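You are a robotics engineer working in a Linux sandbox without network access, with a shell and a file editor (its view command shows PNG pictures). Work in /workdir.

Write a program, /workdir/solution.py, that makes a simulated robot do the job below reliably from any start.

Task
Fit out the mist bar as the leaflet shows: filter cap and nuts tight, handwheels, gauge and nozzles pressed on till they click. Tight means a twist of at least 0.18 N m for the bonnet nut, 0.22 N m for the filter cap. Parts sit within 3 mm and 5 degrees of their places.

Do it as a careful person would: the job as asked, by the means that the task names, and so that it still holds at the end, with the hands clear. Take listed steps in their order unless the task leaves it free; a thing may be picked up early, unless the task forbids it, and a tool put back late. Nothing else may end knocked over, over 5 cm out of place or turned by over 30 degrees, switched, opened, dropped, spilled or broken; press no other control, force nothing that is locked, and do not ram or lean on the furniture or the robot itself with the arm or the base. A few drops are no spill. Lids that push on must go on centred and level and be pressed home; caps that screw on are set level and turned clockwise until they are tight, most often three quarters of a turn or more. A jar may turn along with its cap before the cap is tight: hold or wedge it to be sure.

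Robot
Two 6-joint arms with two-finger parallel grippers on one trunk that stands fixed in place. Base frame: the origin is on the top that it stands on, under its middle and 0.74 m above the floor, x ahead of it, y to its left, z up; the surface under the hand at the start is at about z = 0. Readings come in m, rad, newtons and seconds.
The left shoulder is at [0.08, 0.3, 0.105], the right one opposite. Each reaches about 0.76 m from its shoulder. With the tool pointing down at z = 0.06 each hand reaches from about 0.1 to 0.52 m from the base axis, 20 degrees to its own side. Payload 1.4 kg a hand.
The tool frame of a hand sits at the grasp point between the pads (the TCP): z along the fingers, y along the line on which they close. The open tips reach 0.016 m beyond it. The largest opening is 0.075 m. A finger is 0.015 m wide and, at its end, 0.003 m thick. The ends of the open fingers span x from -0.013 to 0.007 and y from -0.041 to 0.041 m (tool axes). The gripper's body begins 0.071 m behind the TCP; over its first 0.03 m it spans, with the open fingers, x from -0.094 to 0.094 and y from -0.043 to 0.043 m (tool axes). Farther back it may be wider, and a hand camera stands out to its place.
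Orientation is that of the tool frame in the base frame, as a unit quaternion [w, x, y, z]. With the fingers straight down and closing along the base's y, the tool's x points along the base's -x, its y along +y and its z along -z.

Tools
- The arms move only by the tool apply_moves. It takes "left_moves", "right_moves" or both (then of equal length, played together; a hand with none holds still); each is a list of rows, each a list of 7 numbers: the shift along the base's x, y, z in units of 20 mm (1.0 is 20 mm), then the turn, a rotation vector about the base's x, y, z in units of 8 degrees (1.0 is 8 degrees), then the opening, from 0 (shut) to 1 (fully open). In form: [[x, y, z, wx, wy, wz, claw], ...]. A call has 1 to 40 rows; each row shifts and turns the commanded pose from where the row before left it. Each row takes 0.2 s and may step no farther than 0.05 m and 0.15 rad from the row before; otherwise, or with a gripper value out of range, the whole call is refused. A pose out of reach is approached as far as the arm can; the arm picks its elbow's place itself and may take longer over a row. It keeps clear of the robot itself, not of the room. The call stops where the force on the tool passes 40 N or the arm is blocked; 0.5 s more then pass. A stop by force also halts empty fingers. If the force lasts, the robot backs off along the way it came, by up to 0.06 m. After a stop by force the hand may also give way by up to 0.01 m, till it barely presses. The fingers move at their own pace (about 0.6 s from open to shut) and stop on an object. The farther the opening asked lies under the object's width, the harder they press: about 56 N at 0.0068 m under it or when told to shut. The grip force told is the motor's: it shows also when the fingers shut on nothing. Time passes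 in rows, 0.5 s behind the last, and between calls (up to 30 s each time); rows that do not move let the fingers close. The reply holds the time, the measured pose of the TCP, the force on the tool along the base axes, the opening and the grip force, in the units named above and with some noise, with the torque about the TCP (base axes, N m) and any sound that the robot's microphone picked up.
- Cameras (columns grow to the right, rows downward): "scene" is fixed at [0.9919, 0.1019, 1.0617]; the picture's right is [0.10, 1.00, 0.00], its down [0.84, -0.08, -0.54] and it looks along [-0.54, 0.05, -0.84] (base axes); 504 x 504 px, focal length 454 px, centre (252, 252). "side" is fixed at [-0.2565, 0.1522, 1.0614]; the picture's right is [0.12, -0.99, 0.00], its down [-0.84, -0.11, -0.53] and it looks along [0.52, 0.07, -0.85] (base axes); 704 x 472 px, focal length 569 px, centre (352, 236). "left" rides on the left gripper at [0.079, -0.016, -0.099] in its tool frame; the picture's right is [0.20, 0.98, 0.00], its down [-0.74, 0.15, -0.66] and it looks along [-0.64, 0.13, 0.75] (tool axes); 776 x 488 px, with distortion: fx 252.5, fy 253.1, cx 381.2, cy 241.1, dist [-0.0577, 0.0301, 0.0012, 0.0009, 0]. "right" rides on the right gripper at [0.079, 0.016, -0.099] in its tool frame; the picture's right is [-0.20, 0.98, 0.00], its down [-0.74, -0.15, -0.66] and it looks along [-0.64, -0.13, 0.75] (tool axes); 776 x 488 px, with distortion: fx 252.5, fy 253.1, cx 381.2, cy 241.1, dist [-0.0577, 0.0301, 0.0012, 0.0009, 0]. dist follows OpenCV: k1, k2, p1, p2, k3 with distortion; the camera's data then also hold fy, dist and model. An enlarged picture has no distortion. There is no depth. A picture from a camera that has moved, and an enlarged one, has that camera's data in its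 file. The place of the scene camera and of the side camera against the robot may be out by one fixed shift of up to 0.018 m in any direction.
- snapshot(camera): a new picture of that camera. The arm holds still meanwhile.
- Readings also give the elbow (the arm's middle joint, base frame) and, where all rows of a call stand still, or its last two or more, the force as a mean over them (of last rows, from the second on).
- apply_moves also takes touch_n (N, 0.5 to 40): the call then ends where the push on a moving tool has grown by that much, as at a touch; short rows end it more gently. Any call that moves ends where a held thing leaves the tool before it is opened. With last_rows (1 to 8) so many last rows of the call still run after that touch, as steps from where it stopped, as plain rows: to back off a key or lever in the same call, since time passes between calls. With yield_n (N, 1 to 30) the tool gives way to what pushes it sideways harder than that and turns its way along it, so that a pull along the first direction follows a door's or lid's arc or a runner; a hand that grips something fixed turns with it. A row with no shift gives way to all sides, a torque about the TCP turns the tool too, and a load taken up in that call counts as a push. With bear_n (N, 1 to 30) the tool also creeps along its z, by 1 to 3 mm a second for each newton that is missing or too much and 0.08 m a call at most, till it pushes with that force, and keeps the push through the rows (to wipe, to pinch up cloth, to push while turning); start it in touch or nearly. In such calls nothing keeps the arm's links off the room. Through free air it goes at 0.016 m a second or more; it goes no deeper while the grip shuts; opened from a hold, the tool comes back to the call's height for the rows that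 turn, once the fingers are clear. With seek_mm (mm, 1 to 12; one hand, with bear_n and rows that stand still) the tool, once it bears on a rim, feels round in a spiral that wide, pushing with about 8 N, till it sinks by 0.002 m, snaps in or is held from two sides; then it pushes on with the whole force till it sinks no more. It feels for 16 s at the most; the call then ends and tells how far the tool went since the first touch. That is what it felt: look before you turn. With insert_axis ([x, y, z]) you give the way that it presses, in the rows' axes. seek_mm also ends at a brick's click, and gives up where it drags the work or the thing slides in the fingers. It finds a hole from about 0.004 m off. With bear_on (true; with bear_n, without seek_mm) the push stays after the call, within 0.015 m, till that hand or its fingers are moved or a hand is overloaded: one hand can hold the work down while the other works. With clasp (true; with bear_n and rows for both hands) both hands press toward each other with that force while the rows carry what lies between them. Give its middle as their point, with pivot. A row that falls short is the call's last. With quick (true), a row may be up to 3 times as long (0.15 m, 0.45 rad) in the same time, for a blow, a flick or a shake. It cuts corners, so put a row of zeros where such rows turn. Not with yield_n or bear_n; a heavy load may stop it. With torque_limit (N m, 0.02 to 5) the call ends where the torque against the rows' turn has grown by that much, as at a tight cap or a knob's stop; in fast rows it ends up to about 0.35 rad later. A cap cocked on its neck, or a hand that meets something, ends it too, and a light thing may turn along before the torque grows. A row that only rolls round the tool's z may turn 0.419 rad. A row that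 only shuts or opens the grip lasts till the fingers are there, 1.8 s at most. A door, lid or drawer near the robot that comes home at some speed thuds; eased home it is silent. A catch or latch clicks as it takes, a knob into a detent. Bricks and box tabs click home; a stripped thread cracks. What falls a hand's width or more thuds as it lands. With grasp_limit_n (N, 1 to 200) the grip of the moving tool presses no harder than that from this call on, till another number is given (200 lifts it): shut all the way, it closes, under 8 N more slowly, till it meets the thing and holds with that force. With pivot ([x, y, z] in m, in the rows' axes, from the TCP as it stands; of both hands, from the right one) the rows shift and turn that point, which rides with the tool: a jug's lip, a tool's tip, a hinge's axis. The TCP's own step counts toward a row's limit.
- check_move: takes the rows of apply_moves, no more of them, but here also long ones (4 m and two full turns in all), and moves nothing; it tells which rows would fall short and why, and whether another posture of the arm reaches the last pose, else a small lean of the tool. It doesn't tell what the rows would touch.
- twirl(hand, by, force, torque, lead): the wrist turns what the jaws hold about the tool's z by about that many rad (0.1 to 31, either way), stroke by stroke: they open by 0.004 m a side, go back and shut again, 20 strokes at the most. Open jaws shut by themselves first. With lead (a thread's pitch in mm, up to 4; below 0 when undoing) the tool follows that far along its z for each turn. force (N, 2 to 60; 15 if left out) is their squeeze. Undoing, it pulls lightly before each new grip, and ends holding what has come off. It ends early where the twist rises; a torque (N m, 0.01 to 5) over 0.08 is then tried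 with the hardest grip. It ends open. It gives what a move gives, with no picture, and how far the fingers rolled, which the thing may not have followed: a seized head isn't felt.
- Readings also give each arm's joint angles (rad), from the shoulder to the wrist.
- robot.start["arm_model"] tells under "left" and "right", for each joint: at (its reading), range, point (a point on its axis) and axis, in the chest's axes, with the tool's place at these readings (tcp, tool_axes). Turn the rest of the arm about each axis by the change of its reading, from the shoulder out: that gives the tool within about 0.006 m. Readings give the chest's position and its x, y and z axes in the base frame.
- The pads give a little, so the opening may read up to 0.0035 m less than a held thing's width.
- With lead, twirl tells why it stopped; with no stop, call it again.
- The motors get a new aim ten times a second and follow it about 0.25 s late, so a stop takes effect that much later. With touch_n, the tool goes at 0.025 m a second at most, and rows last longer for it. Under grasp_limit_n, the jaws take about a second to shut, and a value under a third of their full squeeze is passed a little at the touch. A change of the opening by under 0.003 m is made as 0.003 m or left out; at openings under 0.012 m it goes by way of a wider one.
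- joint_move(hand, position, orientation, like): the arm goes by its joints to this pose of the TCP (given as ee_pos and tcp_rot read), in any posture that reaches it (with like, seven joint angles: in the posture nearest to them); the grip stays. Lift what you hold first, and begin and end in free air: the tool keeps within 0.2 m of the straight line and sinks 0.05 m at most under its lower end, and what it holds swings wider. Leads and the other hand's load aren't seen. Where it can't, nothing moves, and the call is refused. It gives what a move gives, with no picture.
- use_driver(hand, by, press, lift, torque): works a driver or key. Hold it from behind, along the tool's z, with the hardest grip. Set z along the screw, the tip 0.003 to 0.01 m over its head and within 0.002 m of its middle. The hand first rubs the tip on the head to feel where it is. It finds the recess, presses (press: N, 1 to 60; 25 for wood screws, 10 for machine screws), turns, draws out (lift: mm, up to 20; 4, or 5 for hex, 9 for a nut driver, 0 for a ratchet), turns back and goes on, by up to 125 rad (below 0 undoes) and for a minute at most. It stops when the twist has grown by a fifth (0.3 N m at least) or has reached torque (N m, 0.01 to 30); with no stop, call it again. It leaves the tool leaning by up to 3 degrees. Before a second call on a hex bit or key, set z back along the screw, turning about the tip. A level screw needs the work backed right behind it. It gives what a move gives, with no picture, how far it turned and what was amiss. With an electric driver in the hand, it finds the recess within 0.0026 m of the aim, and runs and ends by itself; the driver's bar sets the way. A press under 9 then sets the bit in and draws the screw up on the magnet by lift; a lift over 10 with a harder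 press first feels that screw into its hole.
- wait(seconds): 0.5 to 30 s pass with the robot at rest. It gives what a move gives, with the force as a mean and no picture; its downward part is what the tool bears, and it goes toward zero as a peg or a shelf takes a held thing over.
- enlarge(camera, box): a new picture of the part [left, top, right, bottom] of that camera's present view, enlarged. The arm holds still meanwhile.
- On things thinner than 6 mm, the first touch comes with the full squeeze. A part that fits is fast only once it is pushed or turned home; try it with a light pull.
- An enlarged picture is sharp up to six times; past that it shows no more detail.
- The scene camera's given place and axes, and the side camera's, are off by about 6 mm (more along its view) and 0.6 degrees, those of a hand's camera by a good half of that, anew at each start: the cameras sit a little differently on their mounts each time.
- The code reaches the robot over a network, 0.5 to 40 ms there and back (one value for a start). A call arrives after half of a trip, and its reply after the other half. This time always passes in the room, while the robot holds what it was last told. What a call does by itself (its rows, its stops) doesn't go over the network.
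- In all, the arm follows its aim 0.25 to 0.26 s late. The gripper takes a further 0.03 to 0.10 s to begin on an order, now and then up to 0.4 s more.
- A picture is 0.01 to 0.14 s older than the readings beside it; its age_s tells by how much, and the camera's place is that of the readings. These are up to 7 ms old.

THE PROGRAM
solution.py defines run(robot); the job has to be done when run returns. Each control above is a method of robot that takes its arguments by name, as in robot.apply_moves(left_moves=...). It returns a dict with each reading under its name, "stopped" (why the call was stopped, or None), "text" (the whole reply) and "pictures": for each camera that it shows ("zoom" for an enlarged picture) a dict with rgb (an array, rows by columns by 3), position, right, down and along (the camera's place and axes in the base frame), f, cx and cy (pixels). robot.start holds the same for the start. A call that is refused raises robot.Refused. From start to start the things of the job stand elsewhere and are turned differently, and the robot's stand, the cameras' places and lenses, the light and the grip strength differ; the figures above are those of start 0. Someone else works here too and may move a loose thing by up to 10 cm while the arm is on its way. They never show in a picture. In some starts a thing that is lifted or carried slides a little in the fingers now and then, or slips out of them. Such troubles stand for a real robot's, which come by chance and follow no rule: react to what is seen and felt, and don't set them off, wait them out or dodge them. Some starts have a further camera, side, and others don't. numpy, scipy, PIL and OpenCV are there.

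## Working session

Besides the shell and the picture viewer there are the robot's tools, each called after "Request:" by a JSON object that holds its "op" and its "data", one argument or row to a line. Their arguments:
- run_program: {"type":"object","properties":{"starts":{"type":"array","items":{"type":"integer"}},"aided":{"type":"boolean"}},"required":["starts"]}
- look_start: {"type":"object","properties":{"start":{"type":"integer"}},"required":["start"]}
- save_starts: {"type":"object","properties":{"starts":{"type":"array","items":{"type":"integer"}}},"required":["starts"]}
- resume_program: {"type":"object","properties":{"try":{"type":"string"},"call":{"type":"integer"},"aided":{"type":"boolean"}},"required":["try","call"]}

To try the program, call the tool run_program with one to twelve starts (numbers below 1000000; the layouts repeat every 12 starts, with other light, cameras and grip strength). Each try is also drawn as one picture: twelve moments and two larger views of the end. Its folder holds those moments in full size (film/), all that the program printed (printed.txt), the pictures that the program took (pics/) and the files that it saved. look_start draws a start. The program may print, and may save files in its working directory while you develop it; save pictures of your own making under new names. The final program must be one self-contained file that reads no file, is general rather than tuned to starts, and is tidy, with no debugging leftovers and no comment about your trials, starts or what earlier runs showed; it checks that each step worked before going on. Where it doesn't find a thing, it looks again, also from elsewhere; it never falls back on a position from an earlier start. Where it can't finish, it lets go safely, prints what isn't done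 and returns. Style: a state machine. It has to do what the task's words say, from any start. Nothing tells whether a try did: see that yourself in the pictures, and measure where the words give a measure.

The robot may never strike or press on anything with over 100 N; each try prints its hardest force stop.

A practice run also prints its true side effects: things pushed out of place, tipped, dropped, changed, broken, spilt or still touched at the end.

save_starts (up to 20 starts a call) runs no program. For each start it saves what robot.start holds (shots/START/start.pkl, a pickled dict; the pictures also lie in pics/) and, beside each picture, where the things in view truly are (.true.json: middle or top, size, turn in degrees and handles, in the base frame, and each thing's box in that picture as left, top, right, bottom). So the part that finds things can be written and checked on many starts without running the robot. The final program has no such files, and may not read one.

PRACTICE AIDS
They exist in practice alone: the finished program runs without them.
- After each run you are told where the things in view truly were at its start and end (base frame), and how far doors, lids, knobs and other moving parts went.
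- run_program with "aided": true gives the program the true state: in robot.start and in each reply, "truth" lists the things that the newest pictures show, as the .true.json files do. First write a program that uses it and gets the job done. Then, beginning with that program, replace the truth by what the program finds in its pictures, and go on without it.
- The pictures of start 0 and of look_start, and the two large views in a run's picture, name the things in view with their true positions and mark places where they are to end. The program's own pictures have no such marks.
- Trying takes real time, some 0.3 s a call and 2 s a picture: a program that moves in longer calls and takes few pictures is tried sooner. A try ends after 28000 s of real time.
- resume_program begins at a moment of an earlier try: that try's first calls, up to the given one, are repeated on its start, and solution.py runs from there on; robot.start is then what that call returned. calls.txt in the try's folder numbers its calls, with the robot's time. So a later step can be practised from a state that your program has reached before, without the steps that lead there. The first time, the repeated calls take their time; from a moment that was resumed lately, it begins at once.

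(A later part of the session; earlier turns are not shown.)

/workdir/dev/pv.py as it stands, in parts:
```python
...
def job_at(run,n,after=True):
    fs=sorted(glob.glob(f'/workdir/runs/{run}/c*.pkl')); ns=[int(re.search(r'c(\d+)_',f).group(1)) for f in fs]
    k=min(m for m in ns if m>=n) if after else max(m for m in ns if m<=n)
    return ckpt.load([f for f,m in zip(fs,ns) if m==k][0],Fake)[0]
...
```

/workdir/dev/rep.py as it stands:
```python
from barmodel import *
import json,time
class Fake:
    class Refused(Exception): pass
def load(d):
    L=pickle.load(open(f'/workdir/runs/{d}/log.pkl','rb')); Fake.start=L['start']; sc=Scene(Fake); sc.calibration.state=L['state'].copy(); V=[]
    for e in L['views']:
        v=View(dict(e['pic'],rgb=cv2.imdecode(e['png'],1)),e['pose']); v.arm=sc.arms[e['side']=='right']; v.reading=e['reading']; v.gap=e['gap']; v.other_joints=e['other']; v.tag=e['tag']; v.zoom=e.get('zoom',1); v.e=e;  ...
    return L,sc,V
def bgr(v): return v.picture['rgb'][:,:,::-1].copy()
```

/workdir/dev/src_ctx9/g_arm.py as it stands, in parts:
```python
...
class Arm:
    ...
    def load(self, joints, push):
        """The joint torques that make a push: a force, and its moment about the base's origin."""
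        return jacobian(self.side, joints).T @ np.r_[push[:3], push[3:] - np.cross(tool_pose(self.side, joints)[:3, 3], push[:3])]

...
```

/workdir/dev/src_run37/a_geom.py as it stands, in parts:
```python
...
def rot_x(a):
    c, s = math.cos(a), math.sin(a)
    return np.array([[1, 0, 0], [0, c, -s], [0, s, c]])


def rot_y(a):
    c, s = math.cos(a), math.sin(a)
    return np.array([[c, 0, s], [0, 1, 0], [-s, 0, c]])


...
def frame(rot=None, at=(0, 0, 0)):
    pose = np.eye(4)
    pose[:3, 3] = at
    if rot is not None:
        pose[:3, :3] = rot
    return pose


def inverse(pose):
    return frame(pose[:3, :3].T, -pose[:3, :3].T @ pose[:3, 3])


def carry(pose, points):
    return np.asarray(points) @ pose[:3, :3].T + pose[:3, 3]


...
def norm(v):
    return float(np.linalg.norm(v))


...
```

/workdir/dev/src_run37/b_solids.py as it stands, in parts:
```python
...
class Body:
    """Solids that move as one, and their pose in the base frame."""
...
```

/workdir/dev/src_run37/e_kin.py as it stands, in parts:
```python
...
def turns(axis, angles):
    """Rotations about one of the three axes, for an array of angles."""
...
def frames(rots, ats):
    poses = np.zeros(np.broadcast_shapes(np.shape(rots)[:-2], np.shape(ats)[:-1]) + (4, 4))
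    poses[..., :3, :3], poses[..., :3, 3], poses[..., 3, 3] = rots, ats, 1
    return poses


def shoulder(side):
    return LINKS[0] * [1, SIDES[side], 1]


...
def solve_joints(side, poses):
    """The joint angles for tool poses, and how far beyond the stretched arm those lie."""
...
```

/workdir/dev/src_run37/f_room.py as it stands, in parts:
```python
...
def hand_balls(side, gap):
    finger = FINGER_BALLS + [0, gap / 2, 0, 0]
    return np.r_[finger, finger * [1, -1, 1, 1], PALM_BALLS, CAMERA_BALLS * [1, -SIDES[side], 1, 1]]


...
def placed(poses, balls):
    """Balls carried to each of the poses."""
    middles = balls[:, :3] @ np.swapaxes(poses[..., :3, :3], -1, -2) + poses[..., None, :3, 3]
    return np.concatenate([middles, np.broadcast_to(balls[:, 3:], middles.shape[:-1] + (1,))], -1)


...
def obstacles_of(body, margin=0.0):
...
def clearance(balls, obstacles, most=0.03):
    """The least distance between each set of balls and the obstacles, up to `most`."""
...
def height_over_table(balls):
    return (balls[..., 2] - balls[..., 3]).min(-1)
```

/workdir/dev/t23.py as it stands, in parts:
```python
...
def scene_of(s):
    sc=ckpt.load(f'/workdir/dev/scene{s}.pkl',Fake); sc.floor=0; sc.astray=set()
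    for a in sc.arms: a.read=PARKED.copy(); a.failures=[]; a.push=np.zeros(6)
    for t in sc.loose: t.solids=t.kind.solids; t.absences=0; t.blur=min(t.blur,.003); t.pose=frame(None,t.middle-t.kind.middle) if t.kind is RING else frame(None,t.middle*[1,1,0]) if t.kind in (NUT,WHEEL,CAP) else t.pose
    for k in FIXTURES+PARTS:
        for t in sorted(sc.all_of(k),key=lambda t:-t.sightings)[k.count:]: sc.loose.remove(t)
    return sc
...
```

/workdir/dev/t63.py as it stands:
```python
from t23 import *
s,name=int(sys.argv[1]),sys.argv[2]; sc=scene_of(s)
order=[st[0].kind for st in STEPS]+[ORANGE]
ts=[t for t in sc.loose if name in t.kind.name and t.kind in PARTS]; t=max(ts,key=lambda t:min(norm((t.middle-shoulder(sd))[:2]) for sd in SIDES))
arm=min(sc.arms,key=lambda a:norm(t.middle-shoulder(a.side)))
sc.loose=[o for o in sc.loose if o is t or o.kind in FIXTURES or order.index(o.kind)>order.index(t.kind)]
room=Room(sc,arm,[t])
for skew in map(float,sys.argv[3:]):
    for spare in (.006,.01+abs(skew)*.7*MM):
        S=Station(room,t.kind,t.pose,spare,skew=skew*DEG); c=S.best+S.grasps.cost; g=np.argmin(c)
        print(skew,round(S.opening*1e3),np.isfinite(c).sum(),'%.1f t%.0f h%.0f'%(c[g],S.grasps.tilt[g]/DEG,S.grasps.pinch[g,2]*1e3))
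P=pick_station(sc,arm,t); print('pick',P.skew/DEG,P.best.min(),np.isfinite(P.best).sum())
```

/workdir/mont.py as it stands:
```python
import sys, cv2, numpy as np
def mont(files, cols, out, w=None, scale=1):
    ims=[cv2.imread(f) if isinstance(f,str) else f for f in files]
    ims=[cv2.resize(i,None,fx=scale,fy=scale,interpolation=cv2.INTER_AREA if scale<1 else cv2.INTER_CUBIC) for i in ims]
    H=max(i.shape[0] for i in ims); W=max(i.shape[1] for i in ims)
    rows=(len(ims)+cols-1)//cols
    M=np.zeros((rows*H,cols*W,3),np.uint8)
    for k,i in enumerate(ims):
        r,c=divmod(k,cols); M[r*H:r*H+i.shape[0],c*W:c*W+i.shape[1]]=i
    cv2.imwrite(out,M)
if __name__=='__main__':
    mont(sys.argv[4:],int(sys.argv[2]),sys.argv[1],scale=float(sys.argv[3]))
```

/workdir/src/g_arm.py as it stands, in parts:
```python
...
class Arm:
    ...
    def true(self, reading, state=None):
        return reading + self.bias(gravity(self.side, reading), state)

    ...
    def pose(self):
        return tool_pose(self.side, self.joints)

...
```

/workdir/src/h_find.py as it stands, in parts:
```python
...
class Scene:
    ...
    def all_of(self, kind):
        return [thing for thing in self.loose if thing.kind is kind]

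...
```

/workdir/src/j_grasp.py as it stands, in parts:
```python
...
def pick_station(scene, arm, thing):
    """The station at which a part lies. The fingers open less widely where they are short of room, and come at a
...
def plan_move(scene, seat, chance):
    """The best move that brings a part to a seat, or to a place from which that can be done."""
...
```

```bash
cd /workdir/dev; cat t23.py t24.py; cat > t90.py <<'E'
"""why no move at a checkpoint: t90.py RUN call"""
from pv import *
run,n=sys.argv[1],int(sys.argv[2]); job=job_at(run,n); sc=job.scene; seat=job.seat
print('seat',seat.kind.name, 'bar',(sc.bar[:2,3]*1e3).round(), round(math.atan2(sc.bar[1,0],sc.bar[0,0])/DEG))
for t in sc.all_of(seat.kind):
    for arm in sc.arms:
        r=norm((t.middle-shoulder(arm.side))[:2])
        if r>.85: continue
        P=pick_station(sc,arm,t); c=P.best+P.grasps.cost; g=np.argmin(c)
        print(t.kind.name,(t.middle*1e3).round(),'bar',(carry(inverse(sc.bar),t.middle)*1e3).round(),'axis',t.pose[:3,2].round(2),arm.side,'r %.3f'%r,'blur %.1f'%(t.blur*1e3),'skew',round(P.skew/DEG),'cost %.1f'%c[g],np.isfinite(c).sum(), 'failures',len(arm.failures))
t0=time.time(); m=plan_move(sc,seat,np.random.default_rng(0)); print('move',m and (m.cost,m.seat is not None),round(time.time()-t0))
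E
for a in "17 282" "17 905" "17 1039" "20 1036" "22 308"; do set -- $a; echo "== $a"; python t90.py 037_start$1 $2; done
```

```text
"""Direct pick->seat feasibility on the saved scenes."""
import os; os.environ['OMP_NUM_THREADS']=os.environ['OPENBLAS_NUM_THREADS']='1'
from rep import *
import ckpt
def scene_of(s):
    sc=ckpt.load(f'/workdir/dev/scene{s}.pkl',Fake); sc.floor=0; sc.astray=set()
    for a in sc.arms: a.read=PARKED.copy(); a.failures=[]; a.push=np.zeros(6)
    for t in sc.loose: t.solids=t.kind.solids; t.absences=0; t.blur=min(t.blur,.003); t.pose=frame(None,t.middle-t.kind.middle) if t.kind is RING else frame(None,t.middle*[1,1,0]) if t.kind in (NUT,WHEEL,CAP) else t.pose
    for k in FIXTURES+PARTS:
        for t in sorted(sc.all_of(k),key=lambda t:-t.sightings)[k.count:]: sc.loose.remove(t)
    return sc
if __name__=='__main__':
  t0=time.time(); print({k.name:len(grasps_of(k).cost) for k in PARTS},round(time.time()-t0,1))
  for s in map(int,sys.argv[1:]):
    sc=scene_of(s); t0=time.time(); line=[]
    for step in STEPS:
        for seat in step:
            opts=[]
            for arm in sc.arms:
                S=seat_station(Room(sc,arm),seat)
                for t in sc.all_of(seat.kind):
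                    if np.isfinite(S.best).any():
                        P=Station(Room(sc,arm,[t]),t.kind,t.pose,.012,wanted=np.isfinite(S.best)); c=P.best+S.best+P.grasps.cost; g=np.argmin(c); opts.append((c[g],arm.side[0],P.grasps.tilt[g]/DEG,t,P.best[g],S.best[g]))
            if not opts: line.append(seat.kind.name[-6:]+' none'); continue
            c,a,tilt,t,pc,scost=min(opts,key=lambda o:o[0]); line.append(f'{seat.kind.name[-5:]} {a} {tilt:.0f} {pc:.0f}+{scost:.0f}' if np.isfinite(c) else f'{seat.kind.name[-5:]} X{np.round(t.middle[:2],2)}')
            sc.loose.remove(t); sc.fitted.append(Thing(seat.kind,seat.pose))
    print(s,round(time.time()-t0),' | '.join(line))
from t23 import *
for s in map(int,sys.argv[1:]):
    sc=scene_of(s); t0=time.time(); line=[]; ch=np.random.default_rng(0)
    for t in [t for t in sc.loose if t.kind in PARTS]:
        m=plan_rescue(sc,t,ch)
        if m: line.append(f'RESCUE {t.kind.name[-5:]} {m.cost:.0f}'); t.pose=m.put.pose
    for step in STEPS:
        for seat in step:
            txt=seat.kind.name[-5:]
            for k in range(3):
                m=plan_move(sc,seat,ch)
                if m is None: txt+=' X'; break
                if m.seat is None or m.cost>6: txt+=f' {m.arm.side[0]}{m.pick.grasps.tilt[m.grasp]/DEG:.0f}'+(f'~{m.pick.skew/DEG:.0f}' if m.pick.skew else '')+f':{m.cost:.0f}'+('' if m.seat else 'S' if m.put.pose[2,2]>.9 else 'L')
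                if m.seat: sc.loose.remove(m.thing); break
                m.thing.pose=m.put.pose
            sc.fitted.append(Thing(seat.kind,seat.pose))
            if len(txt)>5: line.append(txt)
    print(s,round(time.time()-t0),' | '.join(line))
== 17 282
seat cartridge bar [ 385. -173.] -46
cartridge [ 827. -267.   27.] bar [377. 251.  27.] axis [0. 0. 1.] right r 0.768 blur 2.5 skew 0 cost inf 0 failures 0
move None 0
== 17 905
seat orange nozzle bar [ 385. -173.] -46
orange nozzle [ 750. -291.    8.] bar [340. 178.   8.] axis [-1.    0.09  0.05] right r 0.690 blur 2.5 skew 0 cost inf 0 failures 4
move None 0
== 17 1039
seat blue nozzle bar [ 384. -173.] -46
blue nozzle [ 573. -192.    7.] bar [146. 121.   7.] axis [-0.93  0.36  0.04] left r 0.711 blur 1.1 skew 0 cost inf 0 failures 0
blue nozzle [ 573. -192.    7.] bar [146. 121.   7.] axis [-0.93  0.36  0.04] right r 0.524 blur 1.1 skew 0 cost inf 0 failures 13
move None 1
== 20 1036
seat orange nozzle bar [ 350. -292.] -91
orange nozzle [ 484. -741.    9.] bar [446. 140.   9.] axis [0.4  0.91 0.04] right r 0.611 blur 6.2 skew 0 cost inf 0 failures 1
orange nozzle [ 576. -726.    8.] bar [431. 232.   8.] axis [ 0.99 -0.13  0.05] right r 0.669 blur 1.6 skew 0 cost inf 0 failures 1
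move None 1
== 22 308
seat cartridge bar [ 380. -101.] -45
cartridge [ 790. -176.   10.] bar [343. 236.  10.] axis [0.96 0.23 0.13] right r 0.741 blur 2.3 skew 0 cost inf 0 failures 9
cartridge [ 715. -185.   10.] bar [296. 177.  10.] axis [0.98 0.12 0.14] left r 0.815 blur 1.3 skew 0 cost inf 0 failures 0
cartridge [ 715. -185.   10.] bar [296. 177.  10.] axis [0.98 0.12 0.14] right r 0.665 blur 1.3 skew 0 cost inf 0 failures 9
move None 1
```

```bash
cd /workdir/dev; cat ev.sh; ./ev.sh 037 17 150 300 | cut -c1-170 | head -30; echo ....; ./ev.sh 037 17 780 1050 | cut -c1-170 | head -60
```

```text
#!/bin/bash
# ev.sh RUN START from to : events only
awk -v a=$3 -v b=$4 '$1>=a && $1<=b' /workdir/runs/$1_start$2/log.txt | grep -a -E "MOVE|MISSED|LOST|BAULK|SET|LEAVE|LOOSEN|NOT|GIVE|REFUSED|CRASH|INSPECT| gap |ring tip|ring down|cut short|no move|rethink:${5:+|$5}" | sed -e 's/ t[0-9]* / /' -e 's/ h \[[^]]*\]//' -e 's/ force [0-9.]* / /' -e 's/skew 0 //' -e 's/\.[0-9]\+\([] ]\)/\1/g' -e 's/array//g' | uniq -f1 | cut -c1-105
160 INSPECT filter screen felt False seen True [-0 0 6] [0 -0] TRUE [-4. -1.] z[ 40. 102.] yaw -57 tilt 0
160 GIVE UP ['filter screen', 'sealing ring', 'filter cap']
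160 MOVE cartridge [579. -443 28] right tilt 30 cost 1 seat [210. 0. 40]
167 gap 10 width 11 [0 0. 0 0 -0 0]
169 rethink: cost 1 9.01
197 INSPECT cartridge felt True seen True [-0 -0 0. ] [0 -0] TRUE [-5.  2.] z[40. 99.] yaw -28 tilt 1
197 MOVE cartridge [623 -264 29. ] right tilt 30 cost 1 seat [140. 0. 40]
202 gap 10 width 11 [0. 0. 0. 0. -0 -0. ]
228 INSPECT cartridge felt True seen True [-0 -0 -0] [-0. -0] TRUE [-4.  1.] z[41. 99.] yaw -170 tilt 0
228 MOVE cartridge [783 -241 28] right tilt 60 skew 24 cost 12 table [526 -453 0. ]
233 gap 10 width 11 [1. 0 2 1 -7 -0]
247 MOVE cartridge [526 -453 27] right tilt 15 cost 0 seat [70. 0. 40]
252 gap 10 width 11 [-0. -0 0. -0 0 -0]
282 INSPECT cartridge felt True seen True [0 0 -1] [0 -0] TRUE [-4. -0.] z[41. 99.] yaw -45 tilt 0
282 no move for cartridge [([ 827.3619, -266.5542,   27])]
....
793 INSPECT blue nozzle felt True seen True [-0 -0 -0] [-0 0] TRUE [-5.  3.] z[ 35. 115.] yaw -159 tilt 0
793 MOVE orange nozzle [749 -290.  8] right tilt -37 skew -12 cost 14 table [508 -506 0. ]
796 NOT THERE
801 MOVE orange nozzle [649. -527.  9] right tilt 90 cost 18 table [492 -435 7]
811 MISSED
814 MOVE orange nozzle [650. -525 9] right tilt -75 cost 18 table [452 -535 7]
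827 MISSED
830 MOVE orange nozzle [650 -528 6] right tilt -75 skew 24 cost 25 table [354 -471 7]
840 MISSED
843 MOVE orange nozzle [649 -526 7] right tilt -45 skew -60 cost 16 table [454 -594 0. ]
848 gap 23 width 20 [0. 0. 0. 0. -0. 0.]
862 NOT THERE
866 MOVE orange nozzle [465 -622 9] right tilt -45 cost 10 seat [140. 66. 35]
871 gap 18 width 20 [0. -0. 0. -0. -0 -0. ]
905 INSPECT orange nozzle felt True seen True [-0 -0 -1] [-0 0] TRUE [-5.  2.] z[ 35. 115.] yaw 22 tilt 0
905 no move for orange nozzle [([ 750.0112, -291.4076,    8])]
914 no move for orange nozzle [([ 750.1601, -290.1613,    7])]
947 no move for orange nozzle [([ 750.8559, -294.7571,    6  ])]
957 GIVE UP ['orange nozzle']
957 MOVE blue nozzle [570 -191 9] right tilt -60 cost 22 table [422 -471 7]
962 NOT THERE
967 MOVE blue nozzle [571 -190 8] right tilt -60 cost 14 table [455 -453.  0. ]
970 NOT THERE
975 MOVE blue nozzle [570 -189 8] right tilt -60 cost 15 table [401 -505 0. ]
978 NOT THERE
982 MOVE blue nozzle [571 -191 9] right tilt -60 cost 16 table [455 -453 0. ]
985 NOT THERE
989 MOVE blue nozzle [571 -191 8] right tilt -60 cost 17 table [455 -453.  0. ]
992 NOT THERE
996 MOVE blue nozzle [571 -191 8] right tilt -52 skew 36 cost 19 table [490 -453 0. ]
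1005 MISSED
1008 MOVE blue nozzle [573. -191 7] right tilt -67 cost 31 table [382 -573 7]
1011 NOT THERE
1015 MOVE blue nozzle [571 -191 9] right tilt -45 skew -12 cost 20 table [437 -505 0. ]
1018 NOT THERE
1022 MOVE blue nozzle [570 -192 9] right tilt -52 skew 36 cost 21 table [473. -470 0. ]
1026 MOVE blue nozzle [572 -192 7] right tilt -60 skew 36 cost 31 table [327 -592 7]
1036 MISSED
1039 no move for blue nozzle [([ 572.7625, -192.2977,    6])]
```

```bash
cd /workdir/dev; cat topview.py | head -30; cat ../src/f_room.py
```

```text
from rep import *
def top(sc,centre,half=.42,px=420,hands=()):
    im=np.full((px,px,3),235,np.uint8); k=px/2/half
    P=lambda p:(int(px/2-(p[1]-centre[1])*k),int(px/2-(p[0]-centre[0])*k))
    R=Room(sc,sc.arms[0])
    for o in sorted(R.things+R.foot+R.robot[:5],key=lambda o:o.pose[2,3]+o.extent[2]):
        h=o.half[[0,-2,-1]]
        pts=np.array(list(itertools.product(*zip(-h,h)))) if len(o.half)==3 else np.array([(h[0]*math.cos(a),h[0]*math.sin(a),z) for a in np.arange(12)*math.pi/6 for z in(-h[2],h[2])])
        z=min(o.pose[2,3]+o.extent[2],.12)/.12
        cv2.fillConvexPoly(im,cv2.convexHull(np.array([P(p) for p in carry(o.pose,pts)])),(int(200-160*z),int(200-120*z),int(200-40*z)))
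    for t in sc.loose:
        if t.kind in PARTS: cv2.putText(im,t.kind.name.split()[-1][:3],P(t.middle),0,.35,(0,90,0))
    for side in SIDES:
        for r in (.465,.68): cv2.circle(im,P(shoulder(side)),int(r*k),(255,150,150),1)
        cv2.circle(im,P(shoulder(side)),4,(255,0,0),-1)
    for balls in hands:
        for b in balls: cv2.circle(im,P(b),max(1,int(b[3]*k)),(0,0,0),1)
    return im


# ---------------------------------------------------------------- clearance

def balls_along(start, end, radius, last=None):
    """Balls (middle and radius, from mm) that fill a rod or a cone."""
    last = radius if last is None else last
    count = 1 + math.ceil(norm(np.subtract(end, start)) / max(0.55 * (radius + last), 3.5))
    return np.linspace([*start, radius], [*end, last], count) * MM


FINGER_BALLS = np.concatenate([
    balls_along((6.5, 1.5, 14.5), (6.5, 2.5, -5), 1.6, 2.6), balls_along((0, 1.5, 14.5), (-3, 2.5, -5), 1.6, 2.6),
    balls_along((-6.5, 1.5, 14.5), (-23, 2.5, -5), 1.6, 2.6), balls_along((5, 4, -10), (4, 6, -25), 4, 6),
    balls_along((-25, 4, -10), (-36, 6, -25), 4, 6), balls_along((-10, 4, -10), (-16, 6, -25), 4, 6),
    balls_along((2, 9, -35), (0, 15, -54), 9, 14), balls_along((-44, 8, -36), (-88, 8, -60), 8, 7),
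    balls_along((-25, 15, -52), (-60, 15, -56), 14, 12), balls_along((6, 27, -60), (-88, 22, -61), 6)])
PALM_BALLS = np.concatenate([
    *(balls_along((x, -34, -80), (x, 34, -80), 14) for x in (-6, -32, -58, -81)),
    balls_along((-44, 0, -105), (-44, 0, -150), 31), balls_along((-80, 0, -100), (-80, 0, -106), 17)])
CAMERA_BALLS = np.concatenate([balls_along((-5, 4, -119), (72, 15, -112), 7), [[0.086, 0.017, -0.108, 0.016]]])
ARM_BALLS = ((1, balls_along((0, 0, 60), (0, 0, 264), 42)), (2, balls_along((-55, 0, 30), (-60, 0, 245), 36)),
             (3, balls_along((0, 0, 0), (0, 0, 74), 40)))


def hand_balls(side, gap):
    finger = FINGER_BALLS + [0, gap / 2, 0, 0]
    return np.r_[finger, finger * [1, -1, 1, 1], PALM_BALLS, CAMERA_BALLS * [1, -SIDES[side], 1, 1]]


def part_balls(kind):
    """Balls that roughly fill a part."""
    balls = []
    for radius, low, high in kind.solids[0].drums:
        size = np.clip((high - low) / 2, 3 * MM, radius)
        turn = np.arange(10) * math.pi / 5 if radius - size > 1.5 * MM else np.zeros(1)
        for z in np.linspace(min(low + size, (low + high) / 2), max(high - size, (low + high) / 2), math.ceil((high - low) / size / 1.5)):
            out = (radius - size) * (len(turn) > 1)
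            balls += [(out * math.cos(a), out * math.sin(a), z, radius - out) for a in turn]
    return np.array(balls)


def placed(poses, balls):
    """Balls carried to each of the poses."""
    middles = balls[:, :3] @ np.swapaxes(poses[..., :3, :3], -1, -2) + poses[..., None, :3, 3]
    return np.concatenate([middles, np.broadcast_to(balls[:, 3:], middles.shape[:-1] + (1,))], -1)


def arm_balls(side, joints, tool_balls):
    poses = link_poses(side, joints)
    return np.concatenate([placed(poses[-1], tool_balls)] + [placed(poses[i], balls) for i, balls in ARM_BALLS], -2)


class Obstacle:
    """A box (three half sizes) or a drum about its z (radius and half height), with a margin for doubt."""

    def __init__(self, pose, half, margin=0.0):
        self.pose, self.half, self.margin = pose, np.array(half, float), margin
        self.extent = np.abs(pose[:3, :3]) @ self.half[[0, -2, -1]] + margin

    def distance(self, points):
        local = (points - self.pose[:3, 3]) @ self.pose[:3, :3]
        if len(self.half) == 2:
            local = np.c_[np.hypot(local[:, 0], local[:, 1]), local[:, 2]]
        over = np.abs(local) - self.half
        return np.linalg.norm(np.maximum(over, 0), axis=1) + np.minimum(over.max(1), 0) - self.margin


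def obstacles_of(body, margin=0.0):
    found = []
    for solid in body.solids:
        pose = body.pose @ solid.pose
        if isinstance(solid, Hull):
            found.append(Obstacle(pose @ frame(None, solid.middle), np.ptp(solid.corners, axis=0) / 2, margin))
        else:
            found += [Obstacle(pose @ frame(None, (0, 0, (low + high) / 2)), (radius, (high - low) / 2), margin)
                      for radius, low, high in solid.drums]
    return found


def clearance(balls, obstacles, most=0.03):
    """The least distance between each set of balls and the obstacles, up to `most`."""
    flat = balls.reshape(-1, 4)
    least = np.full(len(flat), most)
    low, high = (flat[:, :3] - flat[:, 3:] - most).T.copy(), (flat[:, :3] + flat[:, 3:] + most).T.copy()
    lowest, highest = low.min(1), high.max(1)
    for obstacle in obstacles:
        a, b = obstacle.pose[:3, 3] - obstacle.extent, obstacle.pose[:3, 3] + obstacle.extent
        if (b < lowest).any() or (a > highest).any():
            continue
        near = np.flatnonzero((low[0] < b[0]) & (high[0] > a[0]) & (low[1] < b[1]) & (high[1] > a[1]) & (low[2] < b[2]))
        if len(near):
            least[near] = np.minimum(least[near], obstacle.distance(flat[near, :3]) - flat[near, 3])
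    return least.reshape(balls.shape[:-1]).min(-1)


def height_over_table(balls):
    return (balls[..., 2] - balls[..., 3]).min(-1)
```

```bash
cd /workdir; ls runs/037_start17 | grep -v -E "^[cs][0-9]{4}" ; ls shots; cat dev/sv.py | head -30; grep -a -m3 -n "known" runs/037_start17/log.txt | cut -c1-300; cd dev; ./ev.sh 037 17 0 150 | head -20
```

```text
calls.txt
film
film.png
log.pkl
log.txt
pics
printed.txt
solution.py
0
1
10
11
2
3
4
5
6
7
8
9
import os; os.environ['OMP_NUM_THREADS']=os.environ['OPENBLAS_NUM_THREADS']='1'
from rep import *
import ckpt
def truth(d):
    L=pickle.load(open(f'/workdir/runs/{d}/log.pkl','rb')); T={}
    for r in [L['start']]+[e['r'] for e in L['log']]:
        t=r.get('truth') or []; t=t.get('things',[]) if isinstance(t,dict) else t
        for x in t:
            if 'centre' in x and not any(k[0]==x['name'] and norm(np.subtract(k[1],x['centre']))<.012 for k in T): T[(x['name'],tuple(x['centre']))]=x
    return list(T.values())
def job_of(s,run='033'):
    job,_,n=ckpt.load(sorted(glob.glob(f'/workdir/runs/{run}_start{s}/c*_choose.pkl'))[0],Fake); return job
def match(t,x): return t.kind.name.split()[-1] in x['name'] and (t.kind not in(BLUE,ORANGE) or t.kind.name.split()[0] in x['name']) and norm(t.middle-x['centre'])<.02
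def judge(sc,T):
    errs=[norm(t.middle-x['centre']) for t in sc.loose for x in T if match(t,x)]
    miss=[x['name'].split()[-1]+str(np.round(x['centre'],2)) for x in T if not any(match(t,x) for t in sc.loose)]
    extra=[t for t in sc.loose if not any(match(t,x) for x in T) and (len(sc.all_of(t.kind))>t.kind.count or sum(t.kind.name.split()[-1] in x['name'] and (t.kind not in(BLUE,ORANGE) or t.kind.name.split()[0] in x['name']) for x in T)>=t.kind.count)]
    odd=[t for t in sc.loose if t not in extra and t.kind in PARTS and (t.pose[2,2]<.7 and t.kind not in(BLUE,ORANGE) or t.middle[2]>{RING:.036}.get(t.kind,t.kind.middle[2]+.004 if not t.lying else .014))]
    f=lambda t:f"{t.kind.name.split()[-1]}{np.round(t.middle,3)}{'L' if t.lying else 'U' if t.pose[2,2]>0 else 'D'}s{t.sightings}"
    short=[k.name.split()[-1] for k in FIXTURES+PARTS if len(sc.all_of(k))<k.count]
    return f"nT {len(T)} err {np.round(np.percentile(errs,[50,100])*1e3)} short {short} miss {miss} extra {[f(t) for t in extra]} odd {[f(t) for t in odd]}".replace("'","").replace('  ',' '),extra+odd
if __name__=='__main__':
    for s in range(12,24): print(s,judge(job_of(s).scene,truth(f'033_start{s}'))[0])
    print({x['name'] for s in range(12,24) for x in truth(f'033_start{s}')})
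3:68 t152 known 7 []
68 MOVE filter screen [372 254 31. ] left tilt 22 cost 2 seat [-135.  0. 40]
75 gap 29 width 30 [-0. 0. -0 0 0 -0]
112 INSPECT filter screen felt True seen True [0. -0 3] [0 -0] TRUE [-4. -1.] z[ 40. 102.] yaw -58 tilt 0
124 INSPECT filter screen felt False seen True [0. 0 6] [-0 0] TRUE [-4. -1.] z[ 40. 102.] yaw -58 tilt 0
136 INSPECT filter screen felt False seen True [-0 0 6] [-0. -0] TRUE [-5. -2.] z[ 40. 102.] yaw -57 tilt
148 INSPECT filter screen felt False seen True [-0 0 6] [0 0] TRUE [-4. -1.] z[ 40. 102.] yaw -58 tilt 0
```

```bash
cd /workdir/dev; cat > t91.py <<'E'
"""far parts in each saved scene"""
from t23 import *
for s in range(12):
    sc=scene_of(s); out=[]
    for t in sc.loose:
        if t.kind in PARTS:
            r=min(norm((t.middle-shoulder(sd))[:2]) for sd in SIDES)
            if r>.62: out.append('%s%s r%.0f'%(t.kind.name[:3]+t.kind.name[-3:],'L' if t.lying else '',r*1e3))
    print(s,[round(shoulder('left')[i],3) for i in range(3)],' | '.join(out))
E
python t91.py
```

```text
0 [np.float64(0.06), np.float64(0.3), np.float64(0.105)] gauuge r708 | filcap r630 | seaing r687
1 [np.float64(0.06), np.float64(0.3), np.float64(0.105)] 
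2 [np.float64(0.06), np.float64(0.3), np.float64(0.105)] seaing r727
3 [np.float64(0.06), np.float64(0.3), np.float64(0.105)] bluzleL r693 | bonnut r624
4 [np.float64(0.06), np.float64(0.3), np.float64(0.105)] orazleL r636
5 [np.float64(0.06), np.float64(0.3), np.float64(0.105)] orazleL r629 | cardge r763 | cardge r723 | orazleL r685
6 [np.float64(0.06), np.float64(0.3), np.float64(0.105)] cardge r625
7 [np.float64(0.06), np.float64(0.3), np.float64(0.105)] filcap r698 | seaing r698
8 [np.float64(0.06), np.float64(0.3), np.float64(0.105)] orazleL r665 | cardge r634
9 [np.float64(0.06), np.float64(0.3), np.float64(0.105)] seaing r741
10 [np.float64(0.06), np.float64(0.3), np.float64(0.105)] cardge r696 | cardge r648
11 [np.float64(0.06), np.float64(0.3), np.float64(0.105)] cardge r739
```

```bash
cd /workdir/dev; python - <<'E'
import json,glob
for f in glob.glob('/workdir/shots/5/**/*scene.true.json',recursive=True):
    for x in json.load(open(f)).get('things',[]) if isinstance(json.load(open(f)),dict) else json.load(open(f)):
        if 'centre' in x and x['centre'][0]>.55: print(x['name'],x['centre'],x.get('size'),x.get('turn'))
E
python t62.py 5 cartridge 36 48 60 66; python t63.py 5 cartridge 36 48 60 66; cat ../src/e_kin.py | head -60; grep -n "CARTRIDGE\|^BLUE\|^ORANGE\|NOZZLE\|^GAUGE" ../src/c_models.py | head
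```

```text
valve cartridge [0.827, -0.26, 0.029] [0.023, 0.023, 0.058] None
valve cartridge [0.784, -0.233, 0.029] [0.023, 0.023, 0.058] None
valve cartridge [0.622, -0.259, 0.029] [0.023, 0.023, 0.058] None
valve cartridge [0.58, -0.438, 0.029] [0.023, 0.023, 0.058] None
orange mist nozzle [0.75, -0.285, 0.009] [0.02, 0.02, 0.08] None
orange mist nozzle [0.652, -0.519, 0.009] [0.02, 0.02, 0.08] None
36.0 53 clear 8 table 2 tip 28 own 4 inside 0.12 tilt 75 h 50 e 12 q [-0.04  1.36  0.54 -0.11 -0.19  0.6 ] ball -1 [248. 176.  18.] 16
36.0 53 clear 7 table 2 tip 28 own 3 inside 0.08 tilt 75 h 50 e 12 q [-0.04  1.38  0.5  -0.1  -0.19  0.6 ] ball -1 [249. 178.  18.] 16
48.0 52 clear 9 table 12 tip 24 own 0 inside 0.13 tilt 75 h 50 e 10 q [-0.07  1.38  0.55 -0.19 -0.26  0.81] ball -1 [244. 180.  28.] 16
48.0 52 clear 8 table 12 tip 23 own 0 inside 0.10 tilt 75 h 50 e 10 q [-0.06  1.4   0.52 -0.17 -0.26  0.81] ball -1 [245. 182.  28.] 16
60.0 224 clear 8 table 12 tip 19 own -0 inside 0.13 tilt 60 h 50 e 14 q [-0.05  1.36  0.55 -0.09 -0.16  1.06] ball -1 [235. 200.  58.] 16
60.0 224 clear 11 table 7 tip 19 own -1 inside 0.16 tilt 68 h 50 e 11 q [-0.07  1.38  0.58 -0.19 -0.23  1.03] ball -1 [238. 191.  48.] 16
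66.0 576 clear 7 table 9 tip 18 own -2 inside 0.20 tilt 52 h 50 e 14 q [-0.05  1.34  0.62 -0.14 -0.13  1.2 ] ball -1 [233. 207.  68.] 16
66.0 576 clear 6 table 8 tip 17 own -4 inside 0.17 tilt 52 h 50 e 14 q [-0.05  1.35  0.59 -0.13 -0.13  1.2 ] ball -1 [234. 208.  67.] 16
36.0 29 0 inf t-98 h57
36.0 58 0 inf t-98 h57
48.0 29 0 inf t-98 h57
48.0 66 4 6.1 t75 h50
60.0 29 0 inf t-98 h57
60.0 75 0 inf t-98 h57
66.0 29 0 inf t-98 h57
66.0 75 0 inf t-98 h57
pick 48.0 11.057931992715933 4


# ---------------------------------------------------------------- the arm's build

SIDES = {"left": 1.0, "right": -1.0}
LINKS = np.array([[0.06, 0.3, 0.105], [0.02, 0, 0], [0, 0, 0.264], [-0.06, 0, 0.245], [0, 0, 0.0741], [0, 0, 0]])
AXES = (2, 1, 1, 1, 0, 2)
TCP = np.array([0.044, 0, 0.1661])
MASSES = (None, (1.47, (0, 0, 0.13)), (0.98, (-0.05, 0, 0.12)), (0.47, (0, 0, 0.05)), (0.4, (0, 0, 0)), (0.8, (0.009, 0, 0.066)))
LOWEST = np.array([-2.55, -1.5, 0.42, -1.49, -1.49, -2.0])
HIGHEST = np.array([2.55, 2.0, 3.0, 1.49, 1.49, 2.0])


def turns(axis, angles):
    """Rotations about one of the three axes, for an array of angles."""
    angles = np.asarray(angles, float)
    rot = np.zeros(angles.shape + (3, 3))
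    i, j = (axis + 1) % 3, (axis + 2) % 3
    rot[..., axis, axis] = 1
    rot[..., i, i] = rot[..., j, j] = np.cos(angles)
    rot[..., j, i] = np.sin(angles)
    rot[..., i, j] = -rot[..., j, i]
    return rot


def frames(rots, ats):
    poses = np.zeros(np.broadcast_shapes(np.shape(rots)[:-2], np.shape(ats)[:-1]) + (4, 4))
    poses[..., :3, :3], poses[..., :3, 3], poses[..., 3, 3] = rots, ats, 1
    return poses


def shoulder(side):
    return LINKS[0] * [1, SIDES[side], 1]


def link_poses(side, joints):
    """The poses of the six links and of the tool, for one set of joint angles or many."""
    poses = [frames(turns(2, joints[..., 0]), shoulder(side))]
    for i in range(1, 6):
        poses.append(poses[-1] @ frames(turns(AXES[i], joints[..., i]), LINKS[i]))
    return poses + [poses[-1] @ frame(None, TCP)]


def tool_pose(side, joints):
    return link_poses(side, joints)[-1]


def jacobian(side, joints):
    poses = link_poses(side, joints)
    axes = np.array([pose[:3, axis] for pose, axis in zip(poses, AXES)])
    return np.c_[np.cross(axes, [poses[-1][:3, 3] - pose[:3, 3] for pose in poses[:6]]), axes].T


def torques_for(side, joints, push):
    """The joint torques that make a push: a force, and its moment about the base's origin."""
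    return np.stack([((push[3:] - np.cross(pose[..., :3, 3], push[:3])) * pose[..., :3, axis]).sum(-1)
                     for pose, axis in zip(link_poses(side, joints), AXES)], -1)


def gravity(side, joints):
43:CARTRIDGE = PartKind("cartridge", [
50:GAUGE = PartKind("gauge", [
53:BLUE, ORANGE = nozzle("blue"), nozzle("orange")
57:NOZZLES_AT = [((70 * i, 66), kind) for i, kind in enumerate((BLUE, ORANGE, ORANGE, BLUE))]
70:         [Seat(CAP, FILTER_AT, 102.5, 85.7, 72, "screw")], [Seat(CARTRIDGE, at, 65.7, 65.7, 40.5, "lay") for at in VALVES_AT],
72:         [Seat(GAUGE, GAUGE_AT, 55.7, 55.7, 40.5, "press")], [Seat(kind, at, 49.7, 49.7, 35.3, "press") for at, kind in NOZZLES_AT]]
85:       *(post(at, 11.7, 33.7, 11, 49.7, 5.3, 14.5, kind.name.split()[0]) for at, kind in NOZZLES_AT),
99:PARTS = (WHEEL, BLUE, ORANGE, SCREEN, CARTRIDGE, GAUGE, RING, CAP, NUT)
```

```bash
cd /workdir/dev; sed -n 1,113p ../src/c_models.py | cut -c1-220; python - <<'E'
import pickle
s=pickle.load(open('/workdir/shots/5/start.pkl','rb'))
print([ (round(j['range'][0],3),round(j['range'][1],3)) for j in s['arm_model']['right']['joints']] if 'joints' in s['arm_model']['right'] else s['arm_model']['right'])
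E
```

```text
# ---------------------------------------------------------------- the things of the job (sizes in mm)

class Kind:
    """A kind of loose thing: its shape, how many there are, the hue by which it is spotted and half the width of
    that spot, and the poses in which it rests on a level top."""

    def __init__(self, name, solids, count, hue, spot, rests, spacing):
        self.name, self.solids, self.count, self.rests = name, solids, count, rests
        self.hue, self.spot = HUES.index(hue), spot * MM
        self.skin = Skin(solids, spacing * MM)
        self.middle = (self.skin.points.min(0) + self.skin.points.max(0)) / 2
        self.reach = float(np.linalg.norm(self.skin.points - self.middle, axis=1).max())


class PartKind(Kind):
    """A turned part. `holds` are the round stretches (radius, from, to) by which it is gripped. Each of its `rests`, the
    usual one first, is the tilt of its axis and the height of its foot."""

    def __init__(self, name, outline, count, hue, spot, holds, rests):
        shape = Lathe(outline)
        self.radius, self.height = shape.rz.max(0)
        self.holds = np.array(holds) * MM
        rests = [frame(rot_y(tilt * DEG), (0, 0, height * MM)) for tilt, height in rests]
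        super().__init__(name, [shape], count, hue, spot, rests, 1.6 + self.radius / MM / 6)


def nozzle(colour):
    outline = [(0, 0, "black"), (3.9, 0), (4.9, 1), (4.9, 14.6), (7.9, 14.6), (7.9, 18.5), (5.8, 21.2), (5.8, 59.6, colour), (10, 59.6),
               (10, 72.8), (5, 79), (2.1, 79, "brass"), (2.1, 80.4), (0, 80.4)]
    return PartKind(colour + " nozzle", outline, 2, colour, 8, [(5.8, 22, 59), (10, 59.6, 72.8)], [(87.4, 7.3), (0, 0)])


SCREEN = PartKind("filter screen", [
    (0, 0, "yellow"), (15, 0), (15.4, 0.5), (15.4, 6.8), (14.6, 6.8, "mesh"), (14.6, 55.3, "yellow"), (15.4, 55.3), (15.4, 61.5),
    (15, 62), (11.3, 62, "brass bore"), (11.3, 55, "bore"), (11.3, 20), (0, 20)], 1, "yellow", 4, [(15.3, 0, 62)], [(0, 0), (90, 15.4)])
RING = PartKind("sealing ring", [
    (23.3, 0, "green side"), (27, 0), (27.5, 0.5), (27.5, 5.5, "green"), (27, 6), (23.3, 6, "green side"), (23.3, 0)],
    1, "green", 2.6, [], [(0, 0)])
CAP = PartKind("filter cap", [(22, 0, "black"), (27.2, 0), (27.2, 31), (26, 35.4, "black top"), (20.3, 38.4), (0, 38.4)],
               1, "dark", 22, [(27.2, 0, 31)], [(0, 0), (180, 38.4), (90, 27.2)])
CARTRIDGE = PartKind("cartridge", [
    (0, 0, "steel"), (7, 0), (8, 1), (8, 6.3, "rubber"), (8, 8.2, "steel"), (8, 18.2, "rubber"), (8, 20.1, "steel"), (8, 25.6, "brass"),
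    (11.3, 25.6), (11.3, 28.7), (5.9, 28.7), (5.9, 56.7), (4.6, 58), (0, 58)], 4, "yellow", 7, [(5.9, 29, 57), (8, 1, 25)], [(0, 0), (82.6, 7.9)])
NUT = PartKind("bonnet nut", [(13, 0, "black"), (18.1, 0), (18.1, 15, "black top"), (17.1, 16), (6.6, 16, "black"), (6.6, 12), (13, 12), (13, 0)],
               4, "dark", 10, [(18.1, 0, 15)], [(0, 0), (180, 16), (90, 18.1)])
WHEEL = PartKind("handwheel", [(6, 0, "red side"), (19, 0), (19, 12.7, "red"), (17.1, 15), (8, 15, "white"), (0, 15)],
                 4, "red", 7, [(19, 0, 12.7)], [(0, 0), (180, 15), (90, 19)])
GAUGE = PartKind("gauge", [
    (0, 0, "brass"), (3.8, 0), (4.8, 1), (4.8, 15.5), (7.9, 15.5), (7.9, 29.5, "chrome"), (20.8, 29.5), (20.8, 45.4, "grey"),
    (18.4, 46.8, "white"), (0, 46.8)], 1, "white", 9, [(20.8, 29.5, 45.4)], [(0, 0), (180, 46.8), (61, 4), (90, 20.8)])
BLUE, ORANGE = nozzle("blue"), nozzle("orange")

FILTER_AT, GAUGE_AT = (-135, 0), (-67, 0)
VALVES_AT = [(70 * i, 0) for i in range(4)]
NOZZLES_AT = [((70 * i, 66), kind) for i, kind in enumerate((BLUE, ORANGE, ORANGE, BLUE))]


class Seat:
    """Where a part goes: its place on the bar, the heights of its foot at which it clears what stands there, enters
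    and is home, and whether it is laid in, pressed or screwed."""

    def __init__(self, kind, at, over, entry, home, fixing):
        self.kind, self.pose, self.fixing = kind, at_mm(*at, home), fixing
        self.over, self.entry, self.home = over * MM, entry * MM, home * MM


STEPS = [[Seat(SCREEN, FILTER_AT, 85.7, 85.7, 40.2, "lay")], [Seat(RING, FILTER_AT, 102.5, 85.7, 66.2, "lay")],
         [Seat(CAP, FILTER_AT, 102.5, 85.7, 72, "screw")], [Seat(CARTRIDGE, at, 65.7, 65.7, 40.5, "lay") for at in VALVES_AT],
         [Seat(NUT, at, 98.7, 86.7, 57, "screw") for at in VALVES_AT], [Seat(WHEEL, at, 98.7, 98.7, 88.8, "press") for at in VALVES_AT],
         [Seat(GAUGE, GAUGE_AT, 55.7, 55.7, 40.5, "press")], [Seat(kind, at, 49.7, 49.7, 35.3, "press") for at, kind in NOZZLES_AT]]


def post(at, body, shoulder_z, neck, top, bore, depth, paint="grey"):
    inner = "bore" if paint == "grey" else paint + " bore"
    return Lathe([(0, 11.3, "grey"), (body, 11.3), (body, shoulder_z - 0.6), (body - 0.6, shoulder_z), (neck, shoulder_z + 0.01, paint),
                  (neck, top - 0.6), (neck - 0.6, top), (bore + 1.3, top), (bore, top - 1.3, inner), (bore, top - depth),
                  (0, top - depth)], at_mm(*at))


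BAR = [block((-179.5, 249.5), (-40, 94), (0, 11.3), "plate"), rod(11.3, (-135, 0, 23.8), (235, 0, 23.8), "grey"),
       post(FILTER_AT, 27.7, 66.2, 21.5, 85.7, 16.3, 45.5), post(GAUGE_AT, 12.7, 40.7, 11, 55.7, 5.3, 15.5, "brass"),
       *(post(at, 16.7, 52.2, 12.4, 65.7, 8.4, 25) for at in VALVES_AT),
       *(post(at, 11.7, 33.7, 11, 49.7, 5.3, 14.5, kind.name.split()[0]) for at, kind in NOZZLES_AT),
       *(rod(7.3, (x, 10, 22), (x, 66, 22), "grey") for x, _ in VALVES_AT)]
HOSE = [rod(9, a, b, "hose") for a, b in itertools.pairwise(
    [(-135, 20, 23.5), (-137, 65, 22), (-152, 100, 16), (-196, 155, 9), (-215, 220, 9), (-222, 340, 9)])]
WALL = [block((-900, 1000), (480, 560), (0, 900), "unknown"), block((-900, -765), (-900, 560), (0, 900), "unknown")]
BAR_SKIN = Skin(BAR, 14 * MM)
SHEET = Hull(list(itertools.product((-208, 208), (0, 4), (0, 298))), "paper", frame(rot_x(-30.2 * DEG), (0, 0, 7 * MM)))
EASEL = [block((-205, 205), (10, 200), (-10, 100), "unknown")]
LEAFLET = Kind("leaflet", [SHEET], 1, "white", 25, [np.eye(4)], 18)
BIG_RACK = Kind("big rack", [block((-94, 94), (-55, 55), (0, 24), "wood")], 1, "wood", 22, [np.eye(4)], 9)
PEG = Lathe([(0, 20, "wood side"), (25, 20), (25, 28), (18.8, 28), (18.8, 33, "wood"), (17.8, 34), (0, 34)], at_mm(30, 0))
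SMALL_RACK = Kind("ring rack", [block((-70, 70), (-31, 31), (0, 20), "wood"), PEG], 1, "wood", 18, [np.eye(4)], 7)
RACKS, PEG_STEP = (BIG_RACK, SMALL_RACK), 28 * MM
FIXTURES = (LEAFLET, *RACKS)
PARTS = (WHEEL, BLUE, ORANGE, SCREEN, CARTRIDGE, GAUGE, RING, CAP, NUT)

STAND = [rod(54, (0, 0, 0), (0, 0, 60), "unknown"), rod(40, (0, 0, 60), (0, 0, 110), "unknown"), rod(22, (0, 0, 110), (0, 0, 1000), "unknown")]
ARM_FOOT = [block((-37, 37), (-101, 101), (0, 20), "unknown"), rod(40, (0, 0, 20), (0, 0, 105), "unknown")]
LIMBS = ((1, [rod(46, (0, 0, -35), (0, 0, 300), "unknown")]), (2, [rod(42, (-55, 0, -20), (-60, 0, 280), "unknown")]))
WRIST = [rod(60, (-35, 0, -260), (-35, 0, -70), "unknown"), rod(18, (0, 0, -115), (100, 0, -108), "unknown")]

FINGER_CUTS = ((14.2, 5.6, -6.5, -0.1, 2.9), (-12.6, 5.7, -29.6, 0.7, 7.7), (-56, 6.1, -66.9, 3.5, 25.6))
FINGERS = [(side, [(x, side * y, z) for z, front, back, inner, outer in FINGER_CUTS[k:k + 2] for x in (front, back) for y in (inner, outer)])
           for side in (1, -1) for k in (0, 1)]
PALM = [block((-97, 10), (-70, 70), (-95, -55), "unknown"), block((-97, 0), (-50, 50), (-150, -95), "unknown")]


def fingers(gap):
    return [Hull(corners, "finger", frame(None, (0, side * gap / 2, 0))) for side, corners in FINGERS]
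{'at': [0.0089, 0.44279, 0.0, 1.28456, 1.42419, 1.55858, 0.01571], 'range': [[-2.58309, 3.01942], [-1.53589, 2.05949], [0.0, 0.0], [0.03491, 3.05433], [-1.53589, 1.53589], [0.03491, 3.10669], [-2.05949, 2.05949]], 'point': [[0.06, -0.3, -0.0409], [0.08, -0.2998, 0.0], [0.08, -0.2998, 0.0], [0.1931, -0.2988, 0.2386], [0.4445, -0.2965, 0.2596], [0.4832, -0.2962, 0.1852], [0.4434, -0.2961, 0.1503]], 'axis': [[0.0, 0.0, 1.0], [-0.0089, 1.0, 0.0], [0.0, 0.0, 0.0], [-0.0089, 1.0, 0.0], [-0.0089, 1.0, 0.0], [-0.9999, -0.0089, 0.01], [-0.0101, 0.0121, -0.9999]], 'slides': [False, False, False, False, False, False, False], 'tcp': [0.3981, -0.2943, 0.0198], 'tool_axes': [[-0.9999, 0.0067, 0.0102], [0.0068, 0.9999, 0.012], [-0.0101, 0.0121, -0.9999]]}
```

```bash
cd /workdir/dev; cat > t92.py <<'E'
"""greatest radius at which a standing cartridge can be pinched"""
from t23 import *
kind=CARTRIDGE; own=obstacles_of(Body(kind.solids,np.eye(4)))
rng=np.random.default_rng(0); side='right'; N=400000
for skew in (0,24,36,42,48,54,60):
    op=min(2*kind.radius+.01+skew*.7*MM,OPEN); hand=hand_balls(side,op); tips=hand[:,2]>-.008; res=[]
    for tilt,h,depth in itertools.product(np.arange(45,91,3.75),(.043,.05,.053),(.011,.0125)):
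      for sg in (1,-1):
       for sk in (skew,-skew):
        in_tool=frame(rot_y(math.pi+sg*tilt*DEG),(0,0,depth))@frame(None,(0,0,-h))
        pinch=frame(None,h*UP); T=pinch@frame(rot_x(sk*DEG))@inverse(in_tool@pinch)
        if T[2,2]>-.03: continue
        b=placed(T,hand); ht=height_over_table(b[~tips]); ow=clearance(b,own)
        if ht<2.5*MM or ow<.5*MM: continue
        wrist=carry(T,-TCP); z=T[:3,2]
        lo,hi=.6,.85
        TT=frames(turns(2,np.arange(72)*5*DEG),np.zeros(3))@T
        for _ in range(9):
            r=(lo+hi)/2; q,bey=solve_joints(side,frame(None,shoulder(side)*[1,1,0]+[r,0,0])@TT)
            ok=(np.minimum(q-LOWEST,HIGHEST-q).min(-1)-bey>.03).any(); lo,hi=(r,hi) if ok else (lo,r)
        res.append((round(lo*1e3),sg*tilt,sk,h*1e3,depth*1e3,'e',round(-math.asin(T[2,2])/DEG),'table',round(ht*1e3),'own',round(ow*1e3,1)))
    for r in sorted(res,reverse=True)[:3]: print(round(op*1e3),*r)
E
time python t92.py
```

```text
33 743 67.5 0 53.0 12.5 e 23 table 4 own 10.3
33 743 67.5 0 53.0 12.5 e 23 table 4 own 10.3
33 741 67.5 0 53.0 11.0 e 23 table 3 own 10.3
49 761 71.25 24 53.0 12.5 e 17 table 5 own 10.8
49 759 71.25 24 53.0 11.0 e 17 table 4 own 10.4
49 753 67.5 24 43.0 12.5 e 20 table 3 own 8.3
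58 773 75.0 36 53.0 12.5 e 12 table 5 own 7.7
58 772 75.0 36 53.0 11.0 e 12 table 5 own 7.6
58 768 71.25 36 53.0 12.5 e 15 table 12 own 7.7
62 781 78.75 42 53.0 12.5 e 8 table 3 own 6.7
62 779 78.75 42 53.0 11.0 e 8 table 3 own 6.6
62 777 75.0 42 53.0 12.5 e 11 table 10 own 6.7
66 786 82.5 48 53.0 12.5 e 5 table 3 own 5.9
66 784 82.5 48 53.0 11.0 e 5 table 3 own 5.9
66 783 78.75 48 53.0 12.5 e 8 table 8 own 5.8
70 783 75.0 54 53.0 12.5 e 9 table 4 own 6.3
70 781 75.0 54 53.0 11.0 e 9 table 4 own 6.3
70 780 71.25 54 53.0 12.5 e 11 table 7 own 6.3
75 779 63.75 60 53.0 12.5 e 13 table 5 own 4.0
75 779 63.75 -60 53.0 12.5 e 13 table 5 own 4.0
75 777 63.75 60 53.0 11.0 e 13 table 4 own 3.4
real	0m1.210s
user	0m1.153s
sys	0m0.042s
```

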